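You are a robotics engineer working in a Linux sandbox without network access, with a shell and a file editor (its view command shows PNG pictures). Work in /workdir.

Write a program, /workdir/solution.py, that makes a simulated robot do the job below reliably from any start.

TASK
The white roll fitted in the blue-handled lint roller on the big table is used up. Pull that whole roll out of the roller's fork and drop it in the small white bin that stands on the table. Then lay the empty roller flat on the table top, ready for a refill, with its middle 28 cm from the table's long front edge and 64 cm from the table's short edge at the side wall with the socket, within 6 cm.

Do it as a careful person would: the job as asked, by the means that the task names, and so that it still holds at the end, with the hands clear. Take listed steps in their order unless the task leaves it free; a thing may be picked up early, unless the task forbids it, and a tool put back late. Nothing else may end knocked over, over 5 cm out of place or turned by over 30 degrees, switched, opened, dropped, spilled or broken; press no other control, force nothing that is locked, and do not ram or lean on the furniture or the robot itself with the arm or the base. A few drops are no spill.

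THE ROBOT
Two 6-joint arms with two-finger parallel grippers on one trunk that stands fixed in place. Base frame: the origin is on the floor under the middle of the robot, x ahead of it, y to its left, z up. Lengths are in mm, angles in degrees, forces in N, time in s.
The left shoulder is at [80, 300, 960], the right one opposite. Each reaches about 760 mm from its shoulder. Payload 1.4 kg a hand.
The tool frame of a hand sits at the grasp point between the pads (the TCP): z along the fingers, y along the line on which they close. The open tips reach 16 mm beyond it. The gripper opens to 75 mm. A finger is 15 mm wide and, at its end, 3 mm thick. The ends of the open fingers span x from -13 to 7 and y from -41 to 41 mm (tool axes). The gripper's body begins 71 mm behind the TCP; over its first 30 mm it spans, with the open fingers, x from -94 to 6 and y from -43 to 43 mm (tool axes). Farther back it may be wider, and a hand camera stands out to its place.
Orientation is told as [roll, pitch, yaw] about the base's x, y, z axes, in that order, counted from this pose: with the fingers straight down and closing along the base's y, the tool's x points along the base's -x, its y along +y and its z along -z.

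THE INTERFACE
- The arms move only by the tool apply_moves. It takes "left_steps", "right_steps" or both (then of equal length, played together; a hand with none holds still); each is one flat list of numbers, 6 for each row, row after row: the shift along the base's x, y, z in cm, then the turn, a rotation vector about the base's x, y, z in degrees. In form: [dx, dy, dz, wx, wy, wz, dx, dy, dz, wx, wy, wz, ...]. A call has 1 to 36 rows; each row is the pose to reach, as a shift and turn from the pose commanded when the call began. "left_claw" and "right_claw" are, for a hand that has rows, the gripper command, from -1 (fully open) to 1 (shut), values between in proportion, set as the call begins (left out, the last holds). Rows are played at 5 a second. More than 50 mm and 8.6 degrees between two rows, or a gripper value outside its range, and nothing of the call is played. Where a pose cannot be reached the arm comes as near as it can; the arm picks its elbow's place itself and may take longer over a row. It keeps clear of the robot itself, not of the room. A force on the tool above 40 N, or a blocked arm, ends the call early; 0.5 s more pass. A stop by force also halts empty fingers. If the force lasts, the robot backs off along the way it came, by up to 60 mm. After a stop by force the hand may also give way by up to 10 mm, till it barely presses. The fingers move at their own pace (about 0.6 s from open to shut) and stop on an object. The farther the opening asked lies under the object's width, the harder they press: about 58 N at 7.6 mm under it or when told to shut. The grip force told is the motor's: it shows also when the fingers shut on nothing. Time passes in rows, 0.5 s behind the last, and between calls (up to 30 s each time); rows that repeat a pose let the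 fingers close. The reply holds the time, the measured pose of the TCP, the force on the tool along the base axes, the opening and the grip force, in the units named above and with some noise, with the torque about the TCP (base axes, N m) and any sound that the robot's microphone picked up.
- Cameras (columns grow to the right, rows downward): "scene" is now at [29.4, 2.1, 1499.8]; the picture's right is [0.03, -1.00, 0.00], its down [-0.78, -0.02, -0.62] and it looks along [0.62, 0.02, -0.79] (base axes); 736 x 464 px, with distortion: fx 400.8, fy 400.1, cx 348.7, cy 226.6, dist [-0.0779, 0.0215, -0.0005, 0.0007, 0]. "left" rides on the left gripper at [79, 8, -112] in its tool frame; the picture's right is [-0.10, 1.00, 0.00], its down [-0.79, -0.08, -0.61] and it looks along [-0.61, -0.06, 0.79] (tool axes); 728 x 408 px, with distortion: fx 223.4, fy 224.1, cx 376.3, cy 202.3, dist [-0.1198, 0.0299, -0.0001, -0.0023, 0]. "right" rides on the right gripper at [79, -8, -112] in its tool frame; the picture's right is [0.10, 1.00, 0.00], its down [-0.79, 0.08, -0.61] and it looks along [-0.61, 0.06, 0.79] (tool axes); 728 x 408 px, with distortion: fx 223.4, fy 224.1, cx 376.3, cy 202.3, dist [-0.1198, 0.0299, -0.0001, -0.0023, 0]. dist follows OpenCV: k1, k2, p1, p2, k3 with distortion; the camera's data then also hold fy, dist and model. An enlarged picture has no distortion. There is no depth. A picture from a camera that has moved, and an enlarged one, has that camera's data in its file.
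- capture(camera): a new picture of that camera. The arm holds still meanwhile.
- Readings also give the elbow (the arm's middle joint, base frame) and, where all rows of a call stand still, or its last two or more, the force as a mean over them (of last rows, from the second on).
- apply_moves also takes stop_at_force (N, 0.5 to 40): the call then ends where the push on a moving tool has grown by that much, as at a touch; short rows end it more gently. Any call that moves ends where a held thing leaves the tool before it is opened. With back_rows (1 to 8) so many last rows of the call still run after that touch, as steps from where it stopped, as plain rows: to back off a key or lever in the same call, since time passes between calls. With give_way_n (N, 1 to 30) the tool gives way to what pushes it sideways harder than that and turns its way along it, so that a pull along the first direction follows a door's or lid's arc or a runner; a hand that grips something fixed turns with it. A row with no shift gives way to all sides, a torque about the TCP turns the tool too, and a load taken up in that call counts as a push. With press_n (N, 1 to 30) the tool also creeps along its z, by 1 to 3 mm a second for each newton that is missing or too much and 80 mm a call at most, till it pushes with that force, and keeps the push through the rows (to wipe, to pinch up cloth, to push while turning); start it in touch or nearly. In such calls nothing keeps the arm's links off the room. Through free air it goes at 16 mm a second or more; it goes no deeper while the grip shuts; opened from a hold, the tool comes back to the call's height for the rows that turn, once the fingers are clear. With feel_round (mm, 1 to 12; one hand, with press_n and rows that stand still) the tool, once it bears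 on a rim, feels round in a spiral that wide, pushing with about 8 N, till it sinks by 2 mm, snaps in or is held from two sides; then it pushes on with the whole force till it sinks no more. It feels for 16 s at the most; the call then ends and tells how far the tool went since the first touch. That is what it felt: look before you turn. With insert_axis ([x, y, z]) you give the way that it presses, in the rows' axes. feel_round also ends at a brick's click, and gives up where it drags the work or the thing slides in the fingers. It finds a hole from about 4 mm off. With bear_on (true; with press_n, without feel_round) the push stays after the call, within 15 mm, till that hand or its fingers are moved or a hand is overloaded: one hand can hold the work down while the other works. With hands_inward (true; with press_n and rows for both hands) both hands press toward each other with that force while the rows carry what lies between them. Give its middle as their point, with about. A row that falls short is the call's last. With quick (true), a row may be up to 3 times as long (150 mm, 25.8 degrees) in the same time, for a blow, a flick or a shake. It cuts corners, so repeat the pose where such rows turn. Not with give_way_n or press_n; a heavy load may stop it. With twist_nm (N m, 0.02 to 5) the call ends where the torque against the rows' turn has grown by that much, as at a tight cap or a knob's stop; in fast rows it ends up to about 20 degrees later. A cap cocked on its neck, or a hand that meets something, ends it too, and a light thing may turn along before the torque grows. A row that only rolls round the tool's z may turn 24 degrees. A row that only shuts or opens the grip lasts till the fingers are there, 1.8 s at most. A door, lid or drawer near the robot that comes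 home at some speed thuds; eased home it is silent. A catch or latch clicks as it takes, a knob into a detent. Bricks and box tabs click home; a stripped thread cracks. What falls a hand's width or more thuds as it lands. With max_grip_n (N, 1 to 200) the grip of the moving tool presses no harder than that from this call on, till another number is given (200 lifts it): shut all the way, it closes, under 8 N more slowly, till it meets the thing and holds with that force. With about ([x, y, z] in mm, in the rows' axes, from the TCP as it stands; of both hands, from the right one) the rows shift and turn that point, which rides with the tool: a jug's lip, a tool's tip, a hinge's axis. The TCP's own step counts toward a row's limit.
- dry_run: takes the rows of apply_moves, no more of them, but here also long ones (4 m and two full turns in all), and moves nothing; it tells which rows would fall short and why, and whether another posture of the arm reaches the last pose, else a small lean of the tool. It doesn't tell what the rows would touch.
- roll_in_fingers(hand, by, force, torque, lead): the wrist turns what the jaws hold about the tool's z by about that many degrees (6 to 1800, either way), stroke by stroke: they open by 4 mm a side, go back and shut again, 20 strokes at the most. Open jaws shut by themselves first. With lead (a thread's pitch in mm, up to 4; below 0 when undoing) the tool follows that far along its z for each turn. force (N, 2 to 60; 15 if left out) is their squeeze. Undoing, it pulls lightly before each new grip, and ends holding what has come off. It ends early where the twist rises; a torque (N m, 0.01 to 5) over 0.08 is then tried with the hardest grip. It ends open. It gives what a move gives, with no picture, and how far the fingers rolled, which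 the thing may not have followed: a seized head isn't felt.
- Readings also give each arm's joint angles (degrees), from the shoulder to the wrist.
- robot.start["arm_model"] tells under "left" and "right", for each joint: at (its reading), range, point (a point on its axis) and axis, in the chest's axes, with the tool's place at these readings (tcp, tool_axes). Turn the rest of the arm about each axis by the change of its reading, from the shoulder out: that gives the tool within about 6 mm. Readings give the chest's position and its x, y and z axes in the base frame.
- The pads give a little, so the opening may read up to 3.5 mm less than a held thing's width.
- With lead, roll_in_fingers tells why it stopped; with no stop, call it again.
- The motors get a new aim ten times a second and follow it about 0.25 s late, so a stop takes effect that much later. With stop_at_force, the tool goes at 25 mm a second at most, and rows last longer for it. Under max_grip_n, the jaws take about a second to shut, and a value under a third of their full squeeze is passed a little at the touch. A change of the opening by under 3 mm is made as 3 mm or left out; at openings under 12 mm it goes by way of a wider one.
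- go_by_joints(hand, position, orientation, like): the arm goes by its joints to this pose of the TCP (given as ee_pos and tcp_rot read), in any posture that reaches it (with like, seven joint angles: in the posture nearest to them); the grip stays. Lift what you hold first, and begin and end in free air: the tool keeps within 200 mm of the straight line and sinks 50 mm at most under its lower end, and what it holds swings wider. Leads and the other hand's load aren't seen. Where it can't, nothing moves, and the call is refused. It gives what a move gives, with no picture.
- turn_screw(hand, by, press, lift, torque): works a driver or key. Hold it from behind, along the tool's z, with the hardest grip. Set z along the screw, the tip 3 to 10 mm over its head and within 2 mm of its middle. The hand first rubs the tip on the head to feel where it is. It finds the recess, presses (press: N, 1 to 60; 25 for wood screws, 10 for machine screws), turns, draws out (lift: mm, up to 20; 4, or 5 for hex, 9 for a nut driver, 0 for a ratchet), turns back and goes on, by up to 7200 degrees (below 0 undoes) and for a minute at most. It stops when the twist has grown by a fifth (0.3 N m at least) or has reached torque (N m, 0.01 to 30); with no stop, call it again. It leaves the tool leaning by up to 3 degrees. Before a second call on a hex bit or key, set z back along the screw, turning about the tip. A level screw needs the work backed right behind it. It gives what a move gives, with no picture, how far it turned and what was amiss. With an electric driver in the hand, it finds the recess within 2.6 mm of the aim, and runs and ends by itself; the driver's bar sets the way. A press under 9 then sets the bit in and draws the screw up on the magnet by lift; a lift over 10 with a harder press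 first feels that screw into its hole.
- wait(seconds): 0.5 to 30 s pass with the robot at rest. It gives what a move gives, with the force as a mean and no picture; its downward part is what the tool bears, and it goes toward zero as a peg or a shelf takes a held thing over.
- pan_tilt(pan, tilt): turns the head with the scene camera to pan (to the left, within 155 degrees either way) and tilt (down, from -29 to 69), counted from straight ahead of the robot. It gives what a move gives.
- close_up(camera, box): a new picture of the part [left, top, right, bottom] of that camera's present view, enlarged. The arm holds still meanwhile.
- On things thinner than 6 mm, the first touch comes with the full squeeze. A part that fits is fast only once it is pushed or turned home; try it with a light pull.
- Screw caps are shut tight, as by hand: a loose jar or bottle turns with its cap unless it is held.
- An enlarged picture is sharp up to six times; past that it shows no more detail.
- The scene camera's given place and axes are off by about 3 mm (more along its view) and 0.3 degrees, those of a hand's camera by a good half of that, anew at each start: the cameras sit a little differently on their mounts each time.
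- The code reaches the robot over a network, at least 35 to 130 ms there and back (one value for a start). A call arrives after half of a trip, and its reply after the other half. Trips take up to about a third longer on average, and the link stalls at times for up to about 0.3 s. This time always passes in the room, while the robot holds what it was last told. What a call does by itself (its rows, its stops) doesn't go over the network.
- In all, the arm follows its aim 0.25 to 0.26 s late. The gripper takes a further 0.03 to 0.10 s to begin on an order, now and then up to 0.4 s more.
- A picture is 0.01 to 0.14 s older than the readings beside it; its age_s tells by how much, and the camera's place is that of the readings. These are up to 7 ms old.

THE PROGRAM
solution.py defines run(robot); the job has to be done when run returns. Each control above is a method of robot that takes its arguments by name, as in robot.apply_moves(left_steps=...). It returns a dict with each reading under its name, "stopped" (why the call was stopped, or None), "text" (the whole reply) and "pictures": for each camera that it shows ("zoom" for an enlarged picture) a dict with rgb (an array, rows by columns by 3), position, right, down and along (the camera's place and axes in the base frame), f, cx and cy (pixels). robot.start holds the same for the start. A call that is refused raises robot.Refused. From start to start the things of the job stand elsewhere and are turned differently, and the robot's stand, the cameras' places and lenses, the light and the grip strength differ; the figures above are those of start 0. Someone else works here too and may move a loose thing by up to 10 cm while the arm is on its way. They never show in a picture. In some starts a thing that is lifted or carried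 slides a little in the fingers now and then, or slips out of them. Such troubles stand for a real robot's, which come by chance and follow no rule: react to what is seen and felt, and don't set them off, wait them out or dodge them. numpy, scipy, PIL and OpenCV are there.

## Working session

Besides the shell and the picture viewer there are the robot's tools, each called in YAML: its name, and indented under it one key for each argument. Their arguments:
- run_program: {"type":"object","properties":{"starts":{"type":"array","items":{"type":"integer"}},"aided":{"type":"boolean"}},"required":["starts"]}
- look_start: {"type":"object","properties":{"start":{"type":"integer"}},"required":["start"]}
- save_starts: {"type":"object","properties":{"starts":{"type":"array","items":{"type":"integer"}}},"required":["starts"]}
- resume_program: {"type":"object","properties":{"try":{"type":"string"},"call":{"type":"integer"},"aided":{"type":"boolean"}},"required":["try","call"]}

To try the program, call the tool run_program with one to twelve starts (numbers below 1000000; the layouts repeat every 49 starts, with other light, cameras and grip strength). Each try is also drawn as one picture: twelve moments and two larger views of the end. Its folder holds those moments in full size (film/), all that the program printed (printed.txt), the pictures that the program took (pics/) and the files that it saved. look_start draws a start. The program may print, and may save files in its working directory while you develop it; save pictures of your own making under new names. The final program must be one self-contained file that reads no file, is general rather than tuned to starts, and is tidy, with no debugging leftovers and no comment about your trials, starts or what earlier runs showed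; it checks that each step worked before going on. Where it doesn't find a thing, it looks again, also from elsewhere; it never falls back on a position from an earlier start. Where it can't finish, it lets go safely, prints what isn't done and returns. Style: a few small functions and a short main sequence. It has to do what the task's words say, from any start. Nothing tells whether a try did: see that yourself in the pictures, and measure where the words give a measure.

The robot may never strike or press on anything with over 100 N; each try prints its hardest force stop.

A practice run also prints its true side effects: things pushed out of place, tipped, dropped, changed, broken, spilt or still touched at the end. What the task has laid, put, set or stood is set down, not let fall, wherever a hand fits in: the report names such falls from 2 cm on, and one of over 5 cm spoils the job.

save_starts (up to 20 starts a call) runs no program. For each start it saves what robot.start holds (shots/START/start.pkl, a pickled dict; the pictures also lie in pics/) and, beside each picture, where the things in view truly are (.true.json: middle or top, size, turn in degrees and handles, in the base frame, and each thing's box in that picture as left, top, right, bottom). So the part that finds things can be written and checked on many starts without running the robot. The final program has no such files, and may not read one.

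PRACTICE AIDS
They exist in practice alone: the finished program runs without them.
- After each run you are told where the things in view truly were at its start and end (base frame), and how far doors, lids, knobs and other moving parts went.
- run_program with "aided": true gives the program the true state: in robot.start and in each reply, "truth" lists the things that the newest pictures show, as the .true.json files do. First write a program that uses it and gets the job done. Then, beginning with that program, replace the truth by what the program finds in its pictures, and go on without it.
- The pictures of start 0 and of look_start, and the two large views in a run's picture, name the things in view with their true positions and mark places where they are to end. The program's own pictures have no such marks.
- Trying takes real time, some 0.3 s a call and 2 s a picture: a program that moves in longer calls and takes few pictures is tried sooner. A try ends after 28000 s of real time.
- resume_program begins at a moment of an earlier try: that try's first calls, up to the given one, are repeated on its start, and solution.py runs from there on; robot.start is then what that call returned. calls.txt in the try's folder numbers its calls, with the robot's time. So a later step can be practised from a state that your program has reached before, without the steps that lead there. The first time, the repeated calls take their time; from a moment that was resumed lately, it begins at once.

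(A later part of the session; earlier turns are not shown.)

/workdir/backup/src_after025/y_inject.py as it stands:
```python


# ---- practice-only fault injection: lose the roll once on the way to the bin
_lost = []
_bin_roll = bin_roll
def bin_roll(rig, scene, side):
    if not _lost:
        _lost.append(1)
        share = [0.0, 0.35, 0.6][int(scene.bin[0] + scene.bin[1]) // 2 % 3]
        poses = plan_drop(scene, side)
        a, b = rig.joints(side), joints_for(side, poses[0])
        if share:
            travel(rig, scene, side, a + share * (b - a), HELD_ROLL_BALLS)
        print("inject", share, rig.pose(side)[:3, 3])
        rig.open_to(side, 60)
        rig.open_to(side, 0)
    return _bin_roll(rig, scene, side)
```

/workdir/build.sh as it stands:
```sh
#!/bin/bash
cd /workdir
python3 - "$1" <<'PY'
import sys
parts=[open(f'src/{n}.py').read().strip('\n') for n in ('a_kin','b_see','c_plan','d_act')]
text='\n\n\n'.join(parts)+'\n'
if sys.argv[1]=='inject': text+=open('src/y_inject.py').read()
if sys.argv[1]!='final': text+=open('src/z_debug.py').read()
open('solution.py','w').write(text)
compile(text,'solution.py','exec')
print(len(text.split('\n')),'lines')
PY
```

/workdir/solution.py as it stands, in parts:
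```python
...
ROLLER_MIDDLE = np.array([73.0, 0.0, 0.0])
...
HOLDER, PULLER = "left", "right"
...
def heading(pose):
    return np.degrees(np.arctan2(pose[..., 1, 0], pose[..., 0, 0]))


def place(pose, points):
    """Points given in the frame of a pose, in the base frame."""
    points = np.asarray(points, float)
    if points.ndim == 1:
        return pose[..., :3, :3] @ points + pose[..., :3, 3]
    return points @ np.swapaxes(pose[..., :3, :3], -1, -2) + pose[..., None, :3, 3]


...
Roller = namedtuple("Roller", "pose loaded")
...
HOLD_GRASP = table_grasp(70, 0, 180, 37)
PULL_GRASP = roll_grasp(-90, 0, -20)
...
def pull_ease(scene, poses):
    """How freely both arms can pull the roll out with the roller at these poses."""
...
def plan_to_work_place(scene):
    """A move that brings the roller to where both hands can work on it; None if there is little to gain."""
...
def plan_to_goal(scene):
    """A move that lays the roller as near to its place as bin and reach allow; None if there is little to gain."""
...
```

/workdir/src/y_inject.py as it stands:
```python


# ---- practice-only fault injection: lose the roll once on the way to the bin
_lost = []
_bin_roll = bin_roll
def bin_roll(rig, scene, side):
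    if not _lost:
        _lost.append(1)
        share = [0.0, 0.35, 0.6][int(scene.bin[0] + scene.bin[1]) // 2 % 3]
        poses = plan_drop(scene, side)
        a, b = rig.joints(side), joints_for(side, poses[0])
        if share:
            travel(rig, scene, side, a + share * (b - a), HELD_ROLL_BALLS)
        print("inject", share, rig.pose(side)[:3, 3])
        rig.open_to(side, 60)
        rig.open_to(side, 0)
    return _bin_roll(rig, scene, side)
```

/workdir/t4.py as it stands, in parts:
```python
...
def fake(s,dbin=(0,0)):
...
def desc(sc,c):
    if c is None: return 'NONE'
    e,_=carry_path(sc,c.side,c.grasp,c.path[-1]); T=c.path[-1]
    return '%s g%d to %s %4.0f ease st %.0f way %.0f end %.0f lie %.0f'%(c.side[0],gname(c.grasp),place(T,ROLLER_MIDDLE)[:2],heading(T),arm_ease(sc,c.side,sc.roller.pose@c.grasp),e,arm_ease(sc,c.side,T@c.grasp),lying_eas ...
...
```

run_program:
  starts: [226,235,236,237,240,241,242,243,244]
  aided: false

```text
start 226: the program ran to its end; ended at 244 s after 196 calls; force stops 0; side effects: none; picture: runs/027_start226/film.png
truly, at the start (base frame, mm): blue lint roller middle [420.0, -99.0, 774.0], turned -61.0 degrees; table bin middle [629.0, -275.0, 820.0], turned 124.0 degrees; clothes care table top [583.0, 264.0, 760.0], turned -45.0 degrees; blue roller drum middle [484.0, -63.0, 779.0], turned to 0.0 degrees (shut 0.0, open 360.0); polo shirt middle [429.0, 613.0, 762.0], its own corners (two of the hem, then the upper outer ends) [[42.0, 578.0, 762.0], [393.0, 225.0, 762.0], [809.0, 452.0, 761.0], [268.0, 993.0, 761.0]], the middle of its top edge [650.0, 834.0, 762.0], 100% lying open; blue roller's outer sheet middle [714.0, 134.0, 780.0], its own corners [[699.0, 183.0, 807.0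], [752.0, 101.0, 807.0], [722.0, 81.0, 802.0], [669.0, 163.0, 802.0]], 48% lying open; wrapped refill drum middle [824.0, 223.0, 779.0], turned to 0.0 degrees (shut 0.0, open 360.0); refill wrapper middle [824.0, 223.0, 780.0], its own corners [[780.0, 245.0, 799.0], [865.0, 196.0, 799.0], [864.0, 195.0, 799.0], [779.0, 244.0, 799.0]], 37% lying open
truly, at the end (base frame, mm): blue lint roller middle [564.0, -11.0, 768.0], turned -130.0 degrees; blue roller's fitted roll middle [646.0, -279.0, 819.0], turned -177.0 degrees; table bin middle [630.0, -275.0, 820.0], turned 124.0 degrees; clothes care table top [583.0, 264.0, 760.0], turned -45.0 degrees; polo shirt middle [429.0, 613.0, 762.0], its own corners (two of the hem, then the upper outer ends) [[42.0, 578.0, 762.0], [393.0, 225.0, 762.0], [809.0, 452.0, 761.0], [268.0, 993.0, 761.0]], the middle of its top edge [650.0, 834.0, 762.0], 100% lying open; blue roller drum middle [646.0, -279.0, 819.0], turned to -30.5 degrees (shut 0.0, open 360.0)
truly, parts that move: blue roller drum turns from 0 (shut) to 360 (open) degrees: 0 at the start, -38.7 to 0 on the way, -30.5 at the end; wrapped refill drum turns from 0 (shut) to 360 (open) degrees: 0 at the start, 0 to 0 on the way, 0 at the end; top care table drawer slides from 0 (shut) to 359 (open) mm: 0 at the start, 0 to 0 on the way, 0 at the end; fabric spray pump slides from 0 (shut) to 5 (open) mm: -0 at the start, -0 to -0 on the way, -0 at the end

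start 235: the program ran to its end; ended at 203 s after 156 calls; force stops 0; side effects: none; picture: runs/027_start235/film.png
truly, at the start (base frame, mm): blue lint roller middle [392.0, 97.0, 774.0], turned 129.0 degrees; blue roller's fitted roll middle [334.0, 51.0, 779.0], turned 129.0 degrees; table bin middle [591.0, -211.0, 820.0], turned -81.0 degrees; clothes care table top [583.0, 335.0, 760.0], turned -45.0 degrees; blue roller drum middle [334.0, 51.0, 779.0], turned to 0.0 degrees (shut 0.0, open 360.0); blue roller's outer sheet middle [714.0, 205.0, 780.0], its own corners [[699.0, 254.0, 807.0], [752.0, 171.0, 807.0], [722.0, 152.0, 802.0], [669.0, 234.0, 802.0]], 48% lying open; polo shirt middle [429.0, 684.0, 762.0], its own corners (two of the hem, then the upper outer ends) [[42.0, 649.0, 762.0], [393.0, 295.0, 762.0], [809.0, 522.0, 761.0], [268.0, 1064.0, 761.0]], the middle of its top edge [650.0, 905.0, 762.0], 100% lying open; wrapped refill drum middle [824.0, 293.0, 779.0], turned to 0.0 degrees (shut 0.0, open 360.0); refill wrapper middle [824.0, 293.0, 780.0], its own corners [[780.0, 316.0, 799.0], [865.0, 267.0, 799.0], [864.0, 265.0, 799.0], [779.0, 314.0, 799.0]], 37% lying open
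truly, at the end (base frame, mm): blue lint roller middle [552.0, 65.0, 768.0], turned -169.0 degrees; blue roller's fitted roll middle [606.0, -206.0, 818.0], turned -146.0 degrees; table bin middle [592.0, -210.0, 820.0], turned -81.0 degrees; clothes care table top [583.0, 335.0, 760.0], turned -45.0 degrees; polo shirt middle [429.0, 684.0, 762.0], its own corners (two of the hem, then the upper outer ends) [[42.0, 649.0, 762.0], [393.0, 295.0, 762.0], [809.0, 522.0, 761.0], [268.0, 1064.0, 761.0]], the middle of its top edge [650.0, 905.0, 762.0], 100% lying open
truly, parts that move: blue roller drum turns from 0 (shut) to 360 (open) degrees: 0 at the start, -1.8 to 14.3 on the way, 14.3 at the end; wrapped refill drum turns from 0 (shut) to 360 (open) degrees: 0 at the start, 0 to 0 on the way, 0 at the end; top care table drawer slides from 0 (shut) to 359 (open) mm: 0 at the start, 0 to 0 on the way, 0 at the end

start 236: the program ran to its end; ended at 213 s after 165 calls; force stops 0; side effects: none; picture: runs/027_start236/film.png
truly, at the start (base frame, mm): blue lint roller middle [425.0, -45.0, 774.0], turned -138.0 degrees; table bin middle [623.0, -238.0, 820.0], turned -49.0 degrees; clothes care table top [583.0, 264.0, 760.0], turned -45.0 degrees; blue roller drum middle [475.0, -100.0, 779.0], turned to 0.0 degrees (shut 0.0, open 360.0); polo shirt middle [429.0, 613.0, 762.0], its own corners (two of the hem, then the upper outer ends) [[42.0, 578.0, 762.0], [393.0, 225.0, 762.0], [809.0, 452.0, 761.0], [268.0, 993.0, 761.0]], the middle of its top edge [650.0, 834.0, 762.0], 100% lying open; blue roller's outer sheet middle [714.0, 134.0, 780.0], its own corners [[699.0, 183.0, 807.0], [752.0, 101.0, 807.0], [722.0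, 81.0, 802.0], [669.0, 163.0, 802.0]], 48% lying open
truly, at the end (base frame, mm): blue lint roller middle [551.0, -5.0, 768.0], turned 140.0 degrees; blue roller's fitted roll middle [644.0, -239.0, 820.0], turned -172.0 degrees; table bin middle [624.0, -238.0, 820.0], turned -49.0 degrees; clothes care table top [583.0, 264.0, 760.0], turned -45.0 degrees; polo shirt middle [429.0, 613.0, 762.0], its own corners (two of the hem, then the upper outer ends) [[42.0, 578.0, 762.0], [393.0, 225.0, 762.0], [809.0, 452.0, 761.0], [268.0, 993.0, 761.0]], the middle of its top edge [650.0, 834.0, 762.0], 100% lying open; dusting cloth middle [4.0, 680.0, 763.0], its own corners [[-110.0, 671.0, 763.0], [9.0, 569.0, 764.0], [113.0, 686.0, 763.0], [-6.0, 789.0, 764.0]], 100% lying open
truly, parts that move: blue roller drum turns from 0 (shut) to 360 (open) degrees: 0 at the start, -34.4 to 10.3 on the way, -15.8 at the end; wrapped refill drum turns from 0 (shut) to 360 (open) degrees: 0 at the start, 0 to 0 on the way, 0 at the end

start 237: the program ran to its end; ended at 202 s after 163 calls; force stops 0; side effects: none; picture: runs/027_start237/film.png
truly, at the start (base frame, mm): blue lint roller middle [337.0, 106.0, 774.0], turned 72.0 degrees; blue roller's fitted roll middle [266.0, 129.0, 779.0], turned 72.0 degrees; table bin middle [481.0, -68.0, 820.0], turned -128.0 degrees; clothes care table top [512.0, 335.0, 760.0], turned -45.0 degrees; blue roller drum middle [266.0, 129.0, 779.0], turned to 0.0 degrees (shut 0.0, open 360.0); blue roller's outer sheet middle [643.0, 205.0, 780.0], its own corners [[628.0, 254.0, 807.0], [682.0, 171.0, 807.0], [652.0, 152.0, 802.0], [598.0, 234.0, 802.0]], 48% lying open; wrapped refill drum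 middle [753.0, 293.0, 779.0], turned to 0.0 degrees (shut 0.0, open 360.0); refill wrapper middle [753.0, 293.0, 780.0], its own corners [[710.0, 316.0, 799.0], [794.0, 267.0, 799.0], [793.0, 265.0, 799.0], [709.0, 314.0, 799.0]], 37% lying open; polo shirt middle [358.0, 684.0, 762.0], its own corners (two of the hem, then the upper outer ends) [[-29.0, 649.0, 762.0], [322.0, 295.0, 762.0], [738.0, 522.0, 761.0], [197.0, 1064.0, 761.0]], the middle of its top edge [580.0, 905.0, 762.0], 100% lying open; top care table drawer middle [715.0, -243.0, 618.0], slid to 0.0 (shut 0.0, open 359.0); fabric spray pump middle [813.0, 389.0, 912.0], slid to -0.0 (shut 0.0, open 5.0); fabric spray bottle middle [813.0, 389.0, 830.0], turned -45.0 degrees
truly, at the end (base frame, mm): blue lint roller middle [490.0, 64.0, 768.0], turned -53.0 degrees; blue roller's fitted roll middle [496.0, -62.0, 818.0], turned -141.0 degrees; table bin middle [482.0, -68.0, 820.0], turned -129.0 degrees; clothes care table top [512.0, 335.0, 760.0], turned -45.0 degrees; polo shirt middle [358.0, 684.0, 762.0], its own corners (two of the hem, then the upper outer ends) [[-29.0, 649.0, 762.0], [322.0, 295.0, 762.0], [738.0, 522.0, 761.0], [197.0, 1064.0, 761.0]], the middle of its top edge [580.0, 905.0, 762.0], 100% lying open
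truly, parts that move: blue roller drum turns from 0 (shut) to 360 (open) degrees: 0 at the start, -10.6 to 0 on the way, -0.8 at the end; wrapped refill drum turns from 0 (shut) to 360 (open) degrees: 0 at the start, 0 to 0 on the way, 0 at the end; top care table drawer slides from 0 (shut) to 359 (open) mm: 0 at the start, 0 to 0 on the way, 0 at the end; fabric spray pump slides from 0 (shut) to 5 (open) mm: -0 at the start, -0 to -0 on the way, -0 at the end

start 240: the program ran to its end; ended at 152 s after 118 calls; force stops 0; side effects: none; picture: runs/027_start240/film.png
truly, at the start (base frame, mm): blue lint roller middle [385.0, 118.0, 774.0], turned 148.0 degrees; blue roller's fitted roll middle [347.0, 56.0, 779.0], turned 148.0 degrees; table bin middle [537.0, -79.0, 820.0], turned -56.0 degrees; clothes care table top [618.0, 371.0, 760.0], turned -45.0 degrees; blue roller drum middle [347.0, 56.0, 779.0], turned to 0.0 degrees (shut 0.0, open 360.0); blue roller's outer sheet middle [749.0, 240.0, 780.0], its own corners [[734.0, 289.0, 807.0], [788.0, 207.0, 807.0], [758.0, 187.0, 802.0], [704.0, 269.0, 802.0]], 48% lying open
truly, at the end (base frame, mm): blue lint roller middle [583.0, 105.0, 768.0], turned -150.0 degrees; blue roller's fitted roll middle [549.0, -83.0, 817.0], turned -176.0 degrees; table bin middle [537.0, -79.0, 820.0], turned -56.0 degrees; clothes care table top [618.0, 371.0, 760.0], turned -45.0 degrees; polo shirt middle [464.0, 719.0, 762.0], its own corners (two of the hem, then the upper outer ends) [[77.0, 684.0, 762.0], [428.0, 331.0, 762.0], [844.0, 558.0, 761.0], [303.0, 1100.0, 761.0]], the middle of its top edge [686.0, 940.0, 762.0], 100% lying open
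truly, parts that move: blue roller drum turns from 0 (shut) to 360 (open) degrees: 0 at the start, -76.7 to 0 on the way, -76.7 at the end; wrapped refill drum turns from 0 (shut) to 360 (open) degrees: 0 at the start, 0 to 0 on the way, 0 at the end; top care table drawer slides from 0 (shut) to 359 (open) mm: 0 at the start, 0 to 0 on the way, 0 at the end

start 241: the program ran to its end; ended at 223 s after 176 calls; force stops 0; side effects: none; picture: runs/027_start241/film.png
truly, at the start (base frame, mm): blue lint roller middle [330.0, 9.0, 774.0], turned -33.0 degrees; blue roller's fitted roll middle [370.0, 71.0, 779.0], turned -33.0 degrees; table bin middle [561.0, -260.0, 820.0], turned -77.0 degrees; clothes care table top [547.0, 300.0, 760.0], turned -45.0 degrees; blue roller drum middle [370.0, 71.0, 779.0], turned to 0.0 degrees (shut 0.0, open 360.0); blue roller's outer sheet middle [679.0, 170.0, 780.0], its own corners [[664.0, 218.0, 807.0], [717.0, 136.0, 807.0], [687.0, 116.0, 802.0], [634.0, 199.0, 802.0]], 48% lying open; polo shirt middle [394.0, 649.0, 762.0], its own corners (two of the hem, then the upper outer ends) [[6.0, 613.0, 762.0], [358.0, 260.0, 762.0], [774.0, 487.0, 761.0], [233.0, 1029.0, 761.0]], the middle of its top edge [615.0, 870.0, 762.0], 100% lying open; wrapped refill drum middle [788.0, 258.0, 779.0], turned to 0.0 degrees (shut 0.0, open 360.0); refill wrapper middle [788.0, 258.0, 780.0], its own corners [[745.0, 281.0, 799.0], [830.0, 232.0, 799.0], [829.0, 230.0, 799.0], [744.0, 279.0, 799.0]], 37% lying open; top care table drawer middle [750.0, -278.0, 618.0], slid to 0.0 (shut 0.0, open 359.0)
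truly, at the end (base frame, mm): blue lint roller middle [516.0, 32.0, 768.0], turned -170.0 degrees; blue roller's fitted roll middle [579.0, -254.0, 820.0], turned -179.0 degrees; table bin middle [561.0, -259.0, 820.0], turned -77.0 degrees; clothes care table top [547.0, 300.0, 760.0], turned -45.0 degrees; polo shirt middle [394.0, 649.0, 762.0], its own corners (two of the hem, then the upper outer ends) [[6.0, 613.0, 762.0], [358.0, 260.0, 762.0], [774.0, 487.0, 761.0], [233.0, 1029.0, 761.0]], the middle of its top edge [615.0, 870.0, 762.0], 100% lying open; blue roller drum middle [579.0, -254.0, 820.0], turned to -6.6 degrees (shut 0.0, open 360.0)
truly, parts that move: blue roller drum turns from 0 (shut) to 360 (open) degrees: 0 at the start, -15.1 to 9 on the way, -6.6 at the end; wrapped refill drum turns from 0 (shut) to 360 (open) degrees: 0 at the start, 0 to 0 on the way, 0 at the end; top care table drawer slides from 0 (shut) to 359 (open) mm: 0 at the start, 0 to 0 on the way, 0 at the end; fabric spray pump slides from 0 (shut) to 5 (open) mm: -0 at the start, -0 to -0 on the way, -0 at the end
Step broken off: stopped in row 1 (left hand): the held thing left the tool; the commanded pose is now the measured one

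start 242: the program ran to its end; ended at 200 s after 152 calls; force stops 0; side effects: none; picture: runs/027_start242/film.png
truly, at the start (base frame, mm): blue lint roller middle [400.0, 54.0, 774.0], turned 54.0 degrees; blue roller's fitted roll middle [340.0, 97.0, 779.0], turned 54.0 degrees; table bin middle [524.0, -136.0, 820.0], turned 132.0 degrees; clothes care table top [583.0, 264.0, 760.0], turned -45.0 degrees; blue roller drum middle [340.0, 97.0, 779.0], turned to 0.0 degrees (shut 0.0, open 360.0); polo shirt middle [429.0, 613.0, 762.0], its own corners (two of the hem, then the upper outer ends) [[42.0, 578.0, 762.0], [393.0, 225.0, 762.0], [809.0, 452.0, 761.0], [268.0, 993.0, 761.0]], the middle of its top edge [650.0, 834.0, 762.0], 100% lying open; blue roller's outer sheet middle [714.0, 134.0, 780.0], its own corners [[699.0, 183.0, 807.0], [752.0, 101.0, 807.0], [722.0, 81.0, 802.0], [669.0, 163.0, 802.0]], 48% lying open; wrapped refill drum middle [824.0, 223.0, 779.0], turned to 0.0 degrees (shut 0.0, open 360.0); refill wrapper middle [824.0, 223.0, 780.0], its own corners [[780.0, 245.0, 799.0], [865.0, 196.0, 799.0], [864.0, 195.0, 799.0], [779.0, 244.0, 799.0]], 37% lying open
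truly, at the end (base frame, mm): blue lint roller middle [559.0, -7.0, 768.0], turned 78.0 degrees; blue roller's fitted roll middle [542.0, -129.0, 820.0], turned -156.0 degrees; table bin middle [525.0, -136.0, 820.0], turned 132.0 degrees; clothes care table top [583.0, 264.0, 760.0], turned -45.0 degrees; polo shirt middle [429.0, 613.0, 762.0], its own corners (two of the hem, then the upper outer ends) [[42.0, 578.0, 762.0], [393.0, 225.0, 762.0], [809.0, 452.0, 761.0], [268.0, 993.0, 761.0]], the middle of its top edge [650.0, 834.0, 762.0], 100% lying open; dusting cloth middle [4.0, 680.0, 763.0], its own corners [[-110.0, 671.0, 763.0], [9.0, 569.0, 764.0], [113.0, 686.0, 763.0], [-6.0, 789.0, 764.0]], 100% lying open
truly, parts that move: blue roller drum turns from 0 (shut) to 360 (open) degrees: 0 at the start, -45.3 to 0 on the way, -35.8 at the end; wrapped refill drum turns from 0 (shut) to 360 (open) degrees: 0 at the start, 0 to 0 on the way, 0 at the end; top care table drawer slides from 0 (shut) to 359 (open) mm: 0 at the start, 0 to 0 on the way, 0 at the end; fabric spray pump slides from 0 (shut) to 5 (open) mm: -0 at the start, -0 to -0 on the way, -0 at the end

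start 243: the program ran to its end; ended at 196 s after 159 calls; force stops 0; side effects: none; picture: runs/027_start243/film.png
truly, at the start (base frame, mm): blue lint roller middle [405.0, 228.0, 774.0], turned -95.0 degrees; table bin middle [467.0, -74.0, 820.0], turned 166.0 degrees; clothes care table top [547.0, 371.0, 760.0], turned -45.0 degrees; blue roller drum middle [478.0, 221.0, 779.0], turned to 0.0 degrees (shut 0.0, open 360.0); blue roller's outer sheet middle [679.0, 240.0, 780.0], its own corners [[664.0, 289.0, 807.0], [717.0, 207.0, 807.0], [687.0, 187.0, 802.0], [634.0, 269.0, 802.0]], 48% lying open; wrapped refill drum middle [788.0, 329.0, 779.0], turned to 0.0 degrees (shut 0.0, open 360.0); refill wrapper middle [788.0, 329.0, 780.0], its own corners [[745.0, 351.0, 799.0], [830.0, 302.0, 799.0], [829.0, 301.0, 799.0], [744.0, 350.0, 799.0]], 37% lying open; polo shirt middle [394.0, 719.0, 762.0], its own corners (two of the hem, then the upper outer ends) [[6.0, 684.0, 762.0], [358.0, 331.0, 762.0], [774.0, 558.0, 761.0], [233.0, 1100.0, 761.0]], the middle of its top edge [615.0, 940.0, 762.0], 100% lying open
truly, at the end (base frame, mm): blue lint roller middle [527.0, 92.0, 768.0], turned -139.0 degrees; blue roller's fitted roll middle [479.0, -66.0, 817.0], turned -119.0 degrees; table bin middle [468.0, -73.0, 820.0], turned 166.0 degrees; clothes care table top [547.0, 371.0, 760.0], turned -45.0 degrees; polo shirt middle [394.0, 719.0, 762.0], its own corners (two of the hem, then the upper outer ends) [[6.0, 684.0, 762.0], [358.0, 331.0, 762.0], [774.0, 558.0, 761.0], [233.0, 1100.0, 761.0]], the middle of its top edge [615.0, 940.0, 762.0], 100% lying open
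truly, parts that move: blue roller drum turns from 0 (shut) to 360 (open) degrees: 0 at the start, -2.4 to 49.1 on the way, 49.1 at the end; wrapped refill drum turns from 0 (shut) to 360 (open) degrees: 0 at the start, 0 to 0 on the way, 0 at the end; top care table drawer slides from 0 (shut) to 359 (open) mm: 0 at the start, 0 to 0 on the way, 0 at the end; fabric spray pump slides from 0 (shut) to 5 (open) mm: -0 at the start, -0 to -0 on the way, -0 at the end

start 244: the program ran to its end; ended at 195 s after 163 calls; force stops 0; side effects: none; picture: runs/027_start244/film.png
truly, at the start (base frame, mm): blue lint roller middle [491.0, 179.0, 774.0], turned -172.0 degrees; table bin middle [571.0, -232.0, 820.0], turned 27.0 degrees; clothes care table top [583.0, 264.0, 760.0], turned -45.0 degrees; blue roller drum middle [501.0, 106.0, 779.0], turned to 0.0 degrees (shut 0.0, open 360.0); polo shirt middle [429.0, 613.0, 762.0], its own corners (two of the hem, then the upper outer ends) [[42.0, 578.0, 762.0], [393.0, 225.0, 762.0], [809.0, 452.0, 761.0], [268.0, 993.0, 761.0]], the middle of its top edge [650.0, 834.0, 762.0], 100% lying open; blue roller's outer sheet middle [714.0, 134.0, 780.0], its own corners [[699.0, 183.0, 807.0], [752.0, 101.0, 807.0], [722.0, 81.0, 802.0], [669.0, 163.0, 802.0]], 48% lying open; wrapped refill drum middle [824.0, 223.0, 779.0], turned to 0.0 degrees (shut 0.0, open 360.0); refill wrapper middle [824.0, 223.0, 780.0], its own corners [[780.0, 245.0, 799.0], [865.0, 196.0, 799.0], [864.0, 195.0, 799.0], [779.0, 244.0, 799.0]], 37% lying open
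truly, at the end (base frame, mm): blue lint roller middle [551.0, -6.0, 768.0], turned -140.0 degrees; blue roller's fitted roll middle [586.0, -223.0, 819.0], turned -160.0 degrees; table bin middle [572.0, -232.0, 820.0], turned 26.0 degrees; clothes care table top [583.0, 264.0, 760.0], turned -45.0 degrees; polo shirt middle [429.0, 613.0, 762.0], its own corners (two of the hem, then the upper outer ends) [[42.0, 578.0, 762.0], [393.0, 225.0, 762.0], [809.0, 452.0, 761.0], [268.0, 993.0, 761.0]], the middle of its top edge [650.0, 834.0, 762.0], 100% lying open; blue roller drum middle [586.0, -223.0, 819.0], turned to 5.5 degrees (shut 0.0, open 360.0)
truly, parts that move: blue roller drum turns from 0 (shut) to 360 (open) degrees: 0 at the start, -16.1 to 5.5 on the way, 5.5 at the end; wrapped refill drum turns from 0 (shut) to 360 (open) degrees: 0 at the start, 0 to 0 on the way, 0 at the end; fabric spray pump slides from 0 (shut) to 5 (open) mm: -0 at the start, -0 to -0 on the way, -0 at the end
```

```bash
cd /workdir && grep -l "left the tool" runs/*/printed.txt; for r in $(grep -l "left the tool" runs/*/log.txt); do echo $r; n=$(grep -n "left the tool" $r | head -1 | cut -d: -f1); head -$n $r | grep -E "^>> (carry|pull|bin|fetch)" | tr '\n' ' '; echo; sed -n "$((n-3)),$((n))p" $r | cut -c1-150; done; python3 t9.py | grep ^027
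```

```text
runs/018_start37/printed.txt
runs/020_start4/printed.txt
runs/023_start55/printed.txt
runs/026_start227/printed.txt
runs/027_start241/printed.txt
runs/018_start37/log.txt
>> carry [] >> carry [] >> pull_roll [] 
<< let_go None 0.0s
  #110 137.3 l 11 [ 48.3 -43.5  86.8 -13.6  -9.2   1.9] -> [537.  105.7 851.9] [  17.9  -42.6 -121.7] F [ 2.7 -0.7 -2.4] gap 16.4  
  #111 138.5 l 3 [ 0.  0. 50.  0.  0.  0.] -> [541.1 104.7 900.9] [  18.5  -42.5 -122.1] F [-1.6  0.7 -3.4] gap 15.6  
  #112 139.5 l 3 [ 2.2 -0.2 36.7  0.3 -0.6  0.1] -> [553.8  97.8 932. ] [  23.6  -43.1 -124.6] F [-3.9  0.6 -1.1] gap 0.0 stopped in row 2 (left hand)
runs/020_start4/log.txt
>> carry [] >> pull_roll [] >> bin_roll ['right'] >> carry [] 
  #127 -1.0 capture {'camera': 'scene'}
      T ('roller', [440.0, 72.0, 768.0], -168.0, 4) ('roll', [562.0, -215.0, 820.0], -175.0, 69) ('bin', [544.0, -219.0, 820.0], 60.0, 0)
<< find_bin [ 544. -216.] 0.1s
  #128 165.2 r 17 [173.9 -30.9  32.4   0.2  -0.3 -59.2] -> [518.6 -11.  819.4] [ -3.  -29.3  47.6] F [ 1.7  1.2 -0.2] gap 0.0 stopped in row 14 (right
runs/023_start55/log.txt
>> carry [] 
  #21 -1.0 capture {'camera': 'scene'}
      T ('roller', [495.0, 106.0, 774.0], 107.0, 0) ('roll', [424.0, 84.0, 779.0], 107.0, 0) ('bin', [571.0, -170.0, 820.0], -30.0, 0)
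<< find_bin [ 576. -170.] 0.1s
  #22 30.0 l 10 [-46.   45.2  31.9   0.9  -0.4  52.2] -> [447.4 135.6 810.7] [ -3.3 -30.2  66.4] F [ 0.2 -0.5  0.1] gap 0.0 stopped in row 9 (left han
runs/026_start227/log.txt
>> carry [] 
  #24 33.8 l 5 [0. 0. 0. 0. 0. 0.] -> [464.7 156.  779.9] [   2.1    0.2 -101.9] F [ 3.  -0.7  1.3] gap 17.8  
  #25 -1.0 capture {'camera': 'scene'}
<< find_bin [ 546. -140.] 0.1s
  #26 35.8 l 10 [-27.6 -16.   34.   -0.5  -0.7  -1.4] -> [455.9 155.1 805.1] [   1.6    0.3 -102.2] F [-0.1 -0.7  0.3] gap 0.0 stopped in row 5 (left 
runs/027_start241/log.txt
>> carry [] 
  #22 -1.0 capture {'camera': 'scene'}
<< find_bin [ 562. -252.] 0.1s
  #23 33.7 l 18 [ 17.   93.5  33.1  -0.3   0.6 -99.5] -> [347.  104.7 802.9] [  0.3  -2.6 -45. ] F [ 1.2 -1.5 -1.4] gap 19.2  
  #24 35.0 l 6 [  4.4  36.3   0.   -0.    0.  -37.4] -> [348.  105.3 803. ] [  0.4  -2.7 -46.7] F [-0.1  0.1  0.1] gap 0.0 stopped in row 1 (left hand
027_start226 pop pull 14 press 26.8 at [401.6 108.6] dq [0.  6.4 4.3 8.  8.5 0.6] d 109 21 Fz 23.3
027_start235 pop pull 18 press 28.0 at [355.2 137.9] dq [-0.   6.1  2.9 -4.6 11.  -1.1] d 66 12 Fz 27.6
027_start236 pop pull 16 press 28.0 at [403.5  73.7] dq [ 0.   7.4  3.9  1.5 10.9 -0.5] d 97 17 Fz 26.9
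027_start237 pop pull 16 press 28.0 at [339.8 202.1] dq [-0.1  5.2  2.8 -2.3 10.4  0.2] d 58 12 Fz 26.0
027_start240 pop pull 16 press 28.0 at [382.2 124.6] dq [-0.   6.4  3.  -5.1 10.1 -0.2] d 69 11 Fz 27.0
027_start241 pop pull 16 press 28.0 at [366.4 133.3] dq [0.1 5.8 4.  8.4 8.5 0.4] d 102 20 Fz 23.8
027_start242 pop pull 16 press 28.0 at [362.6 115.3] dq [-0.   6.4  3.1  0.  10.4  0.2] d 76 14 Fz 26.5
027_start243 pop pull 14 press 26.8 at [317.9 220. ] dq [0.3 4.4 3.2 4.4 9.9 0.5] d 73 16 Fz 21.3
027_start244 pop pull 16 press 28.0 at [467.7 109. ] dq [-0.1  8.   4.4  2.9  9.7  0.9] d 109 18 Fz 25.5
```

```bash
cd /workdir && ./build.sh final && cp solution.py backup/final_a.py && awk 'length>120{print FNR": "length}' solution.py; grep -nE "open\(|_log|truth|import os|pickle|sleep|TODO|XXX|start [0-9]" solution.py; grep -n "print(" solution.py; sed -n '/^def arm_ease/,/^def roller_poses/p' solution.py; sed -n '/^# -* the steps/,$p' solution.py
```

```text
1014 lines
993:        print("Not done: the things of the job were not found.")
996:        print("Not done: the roll is " + ("still in the fork." if scene.roller.loaded else "not seen in the bin."))
998:        print("Not done: the empty roller does not lie at its place.")
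1010:            print("Step broken off:", trouble)
def arm_ease(scene, side, tool, heights=(0, HOVER / 2, HOVER)):
    """How freely an arm takes poses and those above them: its least gap, a degree of joint room as 3 mm.

    Poses like those at which a step has failed twice are a last resort.
    """
    ease = np.inf
    for height in heights:
        joints = joints_for(side, shift(z=height) @ tool)
        ease = np.minimum(ease, np.minimum(3 * joint_room(joints), room_gap(scene, arm_balls(side, joints))))
    failures = sum(np.abs((tool - pose) * [100, 100, 100, 1]).max((-1, -2)) < 35
                   for hand, pose in scene.failed if hand == side)
    return np.where(failures > 1, np.minimum(ease, 2), ease)


def lying_ease(scene, poses):
    """How freely the roller lies at poses on the bare table."""
    balls = carried(poses, FOOTPRINT[scene.roller.loaded])
    return np.minimum((map_value(scene.bare, balls) - balls[..., 3]).min(-1), room_gap(scene, balls))


def off_goal(scene, poses):
    return np.linalg.norm(place(poses, ROLLER_MIDDLE)[..., :2] - scene.goal, axis=-1)


def press_limit(tool):
    """How hard the holder can press down at a pose."""
    return MOST_LEAD / np.linalg.norm((pushing(HOLDER, tool, -UP) - tool)[..., :3, 3], axis=-1).clip(1)


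def pull_ease(scene, poses):
    """How freely both arms can pull the roll out with the roller at these poses."""
    holder, puller = (arm_balls(side, joints_for(side, poses @ grasp))
                      for side, grasp in ((HOLDER, HOLD_GRASP), (PULLER, PULL_GRASP)))
    gaps = ball_gaps(holder, puller)
    gaps[..., -len(HAND_BALLS):, -len(HAND_BALLS):] = np.inf  # the two grasps keep the hands apart
    pressing = pushing(HOLDER, poses @ HOLD_GRASP, -MOST_PRESS * UP)
    to_bin = np.linalg.norm((poses @ PULL_GRASP)[..., :2, 3] - scene.bin, axis=-1)
    return np.min([arm_ease(scene, HOLDER, poses @ HOLD_GRASP), arm_ease(scene, HOLDER, pressing, [0]) + 20,
                   arm_ease(scene, PULLER, poses @ PULL_GRASP), gaps.min((-1, -2)), (to_bin - 100) / 3.5,
                   4 * (press_limit(poses @ HOLD_GRASP) - 20), lying_ease(scene, poses) + 15,
                   off_goal(scene, poses) - 60], axis=0)


def roller_poses(xs, ys, angles):
# ---------------------------------------------------------------- the steps

def carry(rig, scene, plan):
    """Lift the roller by a finger's width, move it along the planned path and set it down."""
    side, widths = plan.side, FORK_WIDTHS if abs(plan.grasp[1, 3]) > 30 else HANDLE_WIDTHS
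    approach(rig, scene, side, plan.grasp, 40)
    grip(rig, side, widths)
    check_bin(rig, scene)
    start = rig.pose(side)
    path = shift(*(start - plan.path[0] @ plan.grasp)[:3, 3]) @ plan.path
    poses = path @ np.linalg.inv(path[0]) @ start
    rig.follow(side, shift(z=LIFT + 6) @ poses, 20)
    rig.reach(side, shift(z=LIFT) @ poses[-1], 4)
    check_hold(rig, side, widths)
    touch_down(rig, side, start[2, 3])
    let_go(rig, side)


def pull_roll(rig, scene):
    """Hold the handle down with one hand and pull the roll up out of its clips with the other."""
    approach(rig, scene, HOLDER, HOLD_GRASP, 40)
    grip(rig, HOLDER, HANDLE_WIDTHS)
    rig.follow(HOLDER, [pushing(HOLDER, rig.pose(HOLDER), -10 * UP)], 8)
    approach(rig, scene, PULLER, PULL_GRASP, 53, PULL_WAY)
    grip(rig, PULLER, ROLL_WIDTHS)
    held, gripped = rig.pose(HOLDER), rig.pose(PULLER)
    for force in range(4, MOST_PULL + 1, 2):
        press = min(10 + 1.2 * force, MOST_PRESS, press_limit(held))
        try:
            rig.follow(HOLDER, [pushing(HOLDER, held, -press * UP)], 8)
            rig.follow(PULLER, [pushing(PULLER, gripped, force * rig.way_out[PULLER])], 8)
        except Trouble:  # the jerk with which the clips let go can stop the move
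            if not rig.heard("pop"):
                raise
        if rig.heard("pop") or rig.height(PULLER) > gripped[2, 3] + 25:
            break
    else:
        raise Trouble("the roll does not come out")
    rig.follow(PULLER, [shift(*scene.roller.pose[:3, :3] @ [-55, 0, 70]) @ gripped], 20)
    rig.follow(HOLDER, [rig.pose(HOLDER)], 10)
    let_go(rig, HOLDER)
    park(rig, scene, HOLDER)
    check_hold(rig, PULLER, ROLL_WIDTHS)


def fetch_roll(rig, scene, side, grasp):
    """Take up the roll from the table."""
    approach(rig, scene, side, grasp, 56, loose_roll=True)
    grip(rig, side, ROLL_WIDTHS)
    rig.nudge(side, CLEAR * UP)
    check_hold(rig, side, ROLL_WIDTHS)


def bin_roll(rig, scene, side):
    """Make sure of the bin's place, hold the roll end first into its mouth and let it drop."""
    rig.way_out[side] = UP
    for aside in ((0, 0, 0), (0, 0, 0), (0, -70, 30), (0, 0, 0), (-70, 0, 30), (0, 0, 0)):
        poses = plan_drop(scene, side)
        if poses is None:
            raise Trouble("the bin is out of reach")
        travel(rig, scene, side, joints_for(side, shift(*aside) @ poses[0]), HELD_ROLL_BALLS)
        check_hold(rig, side, ROLL_WIDTHS)
        bin_at = bin_now(rig, scene)
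        if bin_at is not None and np.linalg.norm(bin_at - scene.bin) < 8:
            break
        scene = scene if bin_at is None else scene._replace(bin=bin_at)
    else:
        raise Trouble("the bin is not where it was seen")
    for pose in poses[1:]:
        rig.reach(side, pose, 4)
    let_go(rig, side)


def take_next_step(rig, scene):
    """Do what the scene calls for next; False when there is nothing more that can be done."""
    loaded = scene.roller.loaded
    if loaded and (plan := plan_to_work_place(scene)):
        carry(rig, scene, plan)
    elif loaded and pull_ease(scene, scene.roller.pose) > 0:
        pull_roll(rig, scene)
        bin_roll(rig, scene, PULLER)
    elif scene.loose_roll is not None and (plan := plan_fetch(scene)):
        fetch_roll(rig, scene, *plan)
        bin_roll(rig, scene, plan[0])
    elif not loaded and (plan := plan_to_goal(scene)):
        carry(rig, scene, plan)
    else:
        return False
    return True


def report(scene):
    if scene is None:
        print("Not done: the things of the job were not found.")
        return
    if not scene.binned:
        print("Not done: the roll is " + ("still in the fork." if scene.roller.loaded else "not seen in the bin."))
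    if scene.roller.loaded or off_goal(scene, scene.roller.pose) > TOLERANCE:
        print("Not done: the empty roller does not lie at its place.")


def run(robot):
    rig, scene = Rig(robot), None
    for steps_left in range(MOST_STEPS, -1, -1):
        try:
            withdraw(rig, scene)
            scene = look(rig, scene)
            if not (steps_left and take_next_step(rig, scene)):
                break
        except (Trouble, robot.Refused) as trouble:
            print("Step broken off:", trouble)
            rig.failed += rig.grasps
        rig.grasps = []
    report(scene)
```

```bash
cd /workdir && cat > t12.py <<'PY'
src=open('t4.py').read().split("if __name__")[0]; exec(src)
for s in (0,7,21,30,44):
    sc=fake(s)
    while (c:=plan_to_work_place(sc)): sc=sc._replace(roller=Roller(c.path[-1],True))
    P=sc.roller.pose
    f=sc._replace(failed=[(HOLDER,P@HOLD_GRASP),(PULLER,P@PULL_GRASP)]*2)
    c=plan_to_work_place(f)
    print(s,place(P,ROLLER_MIDDLE)[:2],heading(P).round(),'pe %.0f -> %.0f'%(pull_ease(sc,P),pull_ease(f,P)),desc(f,c))
    e=sc._replace(roller=Roller(P,False)); c=plan_to_goal(e); e2=e._replace(failed=[(c.side,P@c.grasp)]*2)
    print('    ',desc(e,c),'=>',desc(e2,plan_to_goal(e2)))
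PY
python3 t12.py; cmp solution.py backup/final_a.py
```

```text
0 [445. 165.] 70.0 pe 42 -> 2 l g0 to [400. 165.]   70 ease st 91 way 102 end 105 lie 112
     l g0 to [523. 100.]   50 ease st 91 way 50 end 36 lie 97 => l g1 to [523. 100.]   80 ease st 58 way 58 end 40 lie 108
7 [404.  78.] 97.0 pe 22 -> 2 l g0 to [445.  75.]   70 ease st 77 way 85 end 68 lie 103
     r g3 to [559.  -8.]   50 ease st 88 way 49 end 31 lie 96 => l g1 to [559.  -8.]  150 ease st 147 way 45 end 28 lie 84
21 [310. 180.] 100.0 pe 41 -> 2 l g0 to [355. 165.]   70 ease st 88 way 33 end 85 lie 28
     l g5 to [507.  60.] -130 ease st 43 way 8 end 24 lie 8 => l g5 to [507.  60.] -130 ease st 2 way 2 end 24 lie 8
30 [370. 135.] 100.0 pe 40 -> 2 l g0 to [325. 135.]  100 ease st 101 way 51 end 103 lie 63
     r g3 to [559.  -8.]   50 ease st 63 way 47 end 31 lie 96 => l g1 to [559.  -8.]  150 ease st 102 way 45 end 28 lie 84
44 [385. 118.] 58.0 pe 35 -> 2 l g0 to [370. 165.]   70 ease st 86 way 60 end 112 lie 61
     l g1 to [594. 100.]  130 ease st 51 way 33 end 33 lie 49 => l g3 to [594. 100.]   10 ease st 66 way 50 end 32 lie 53
```

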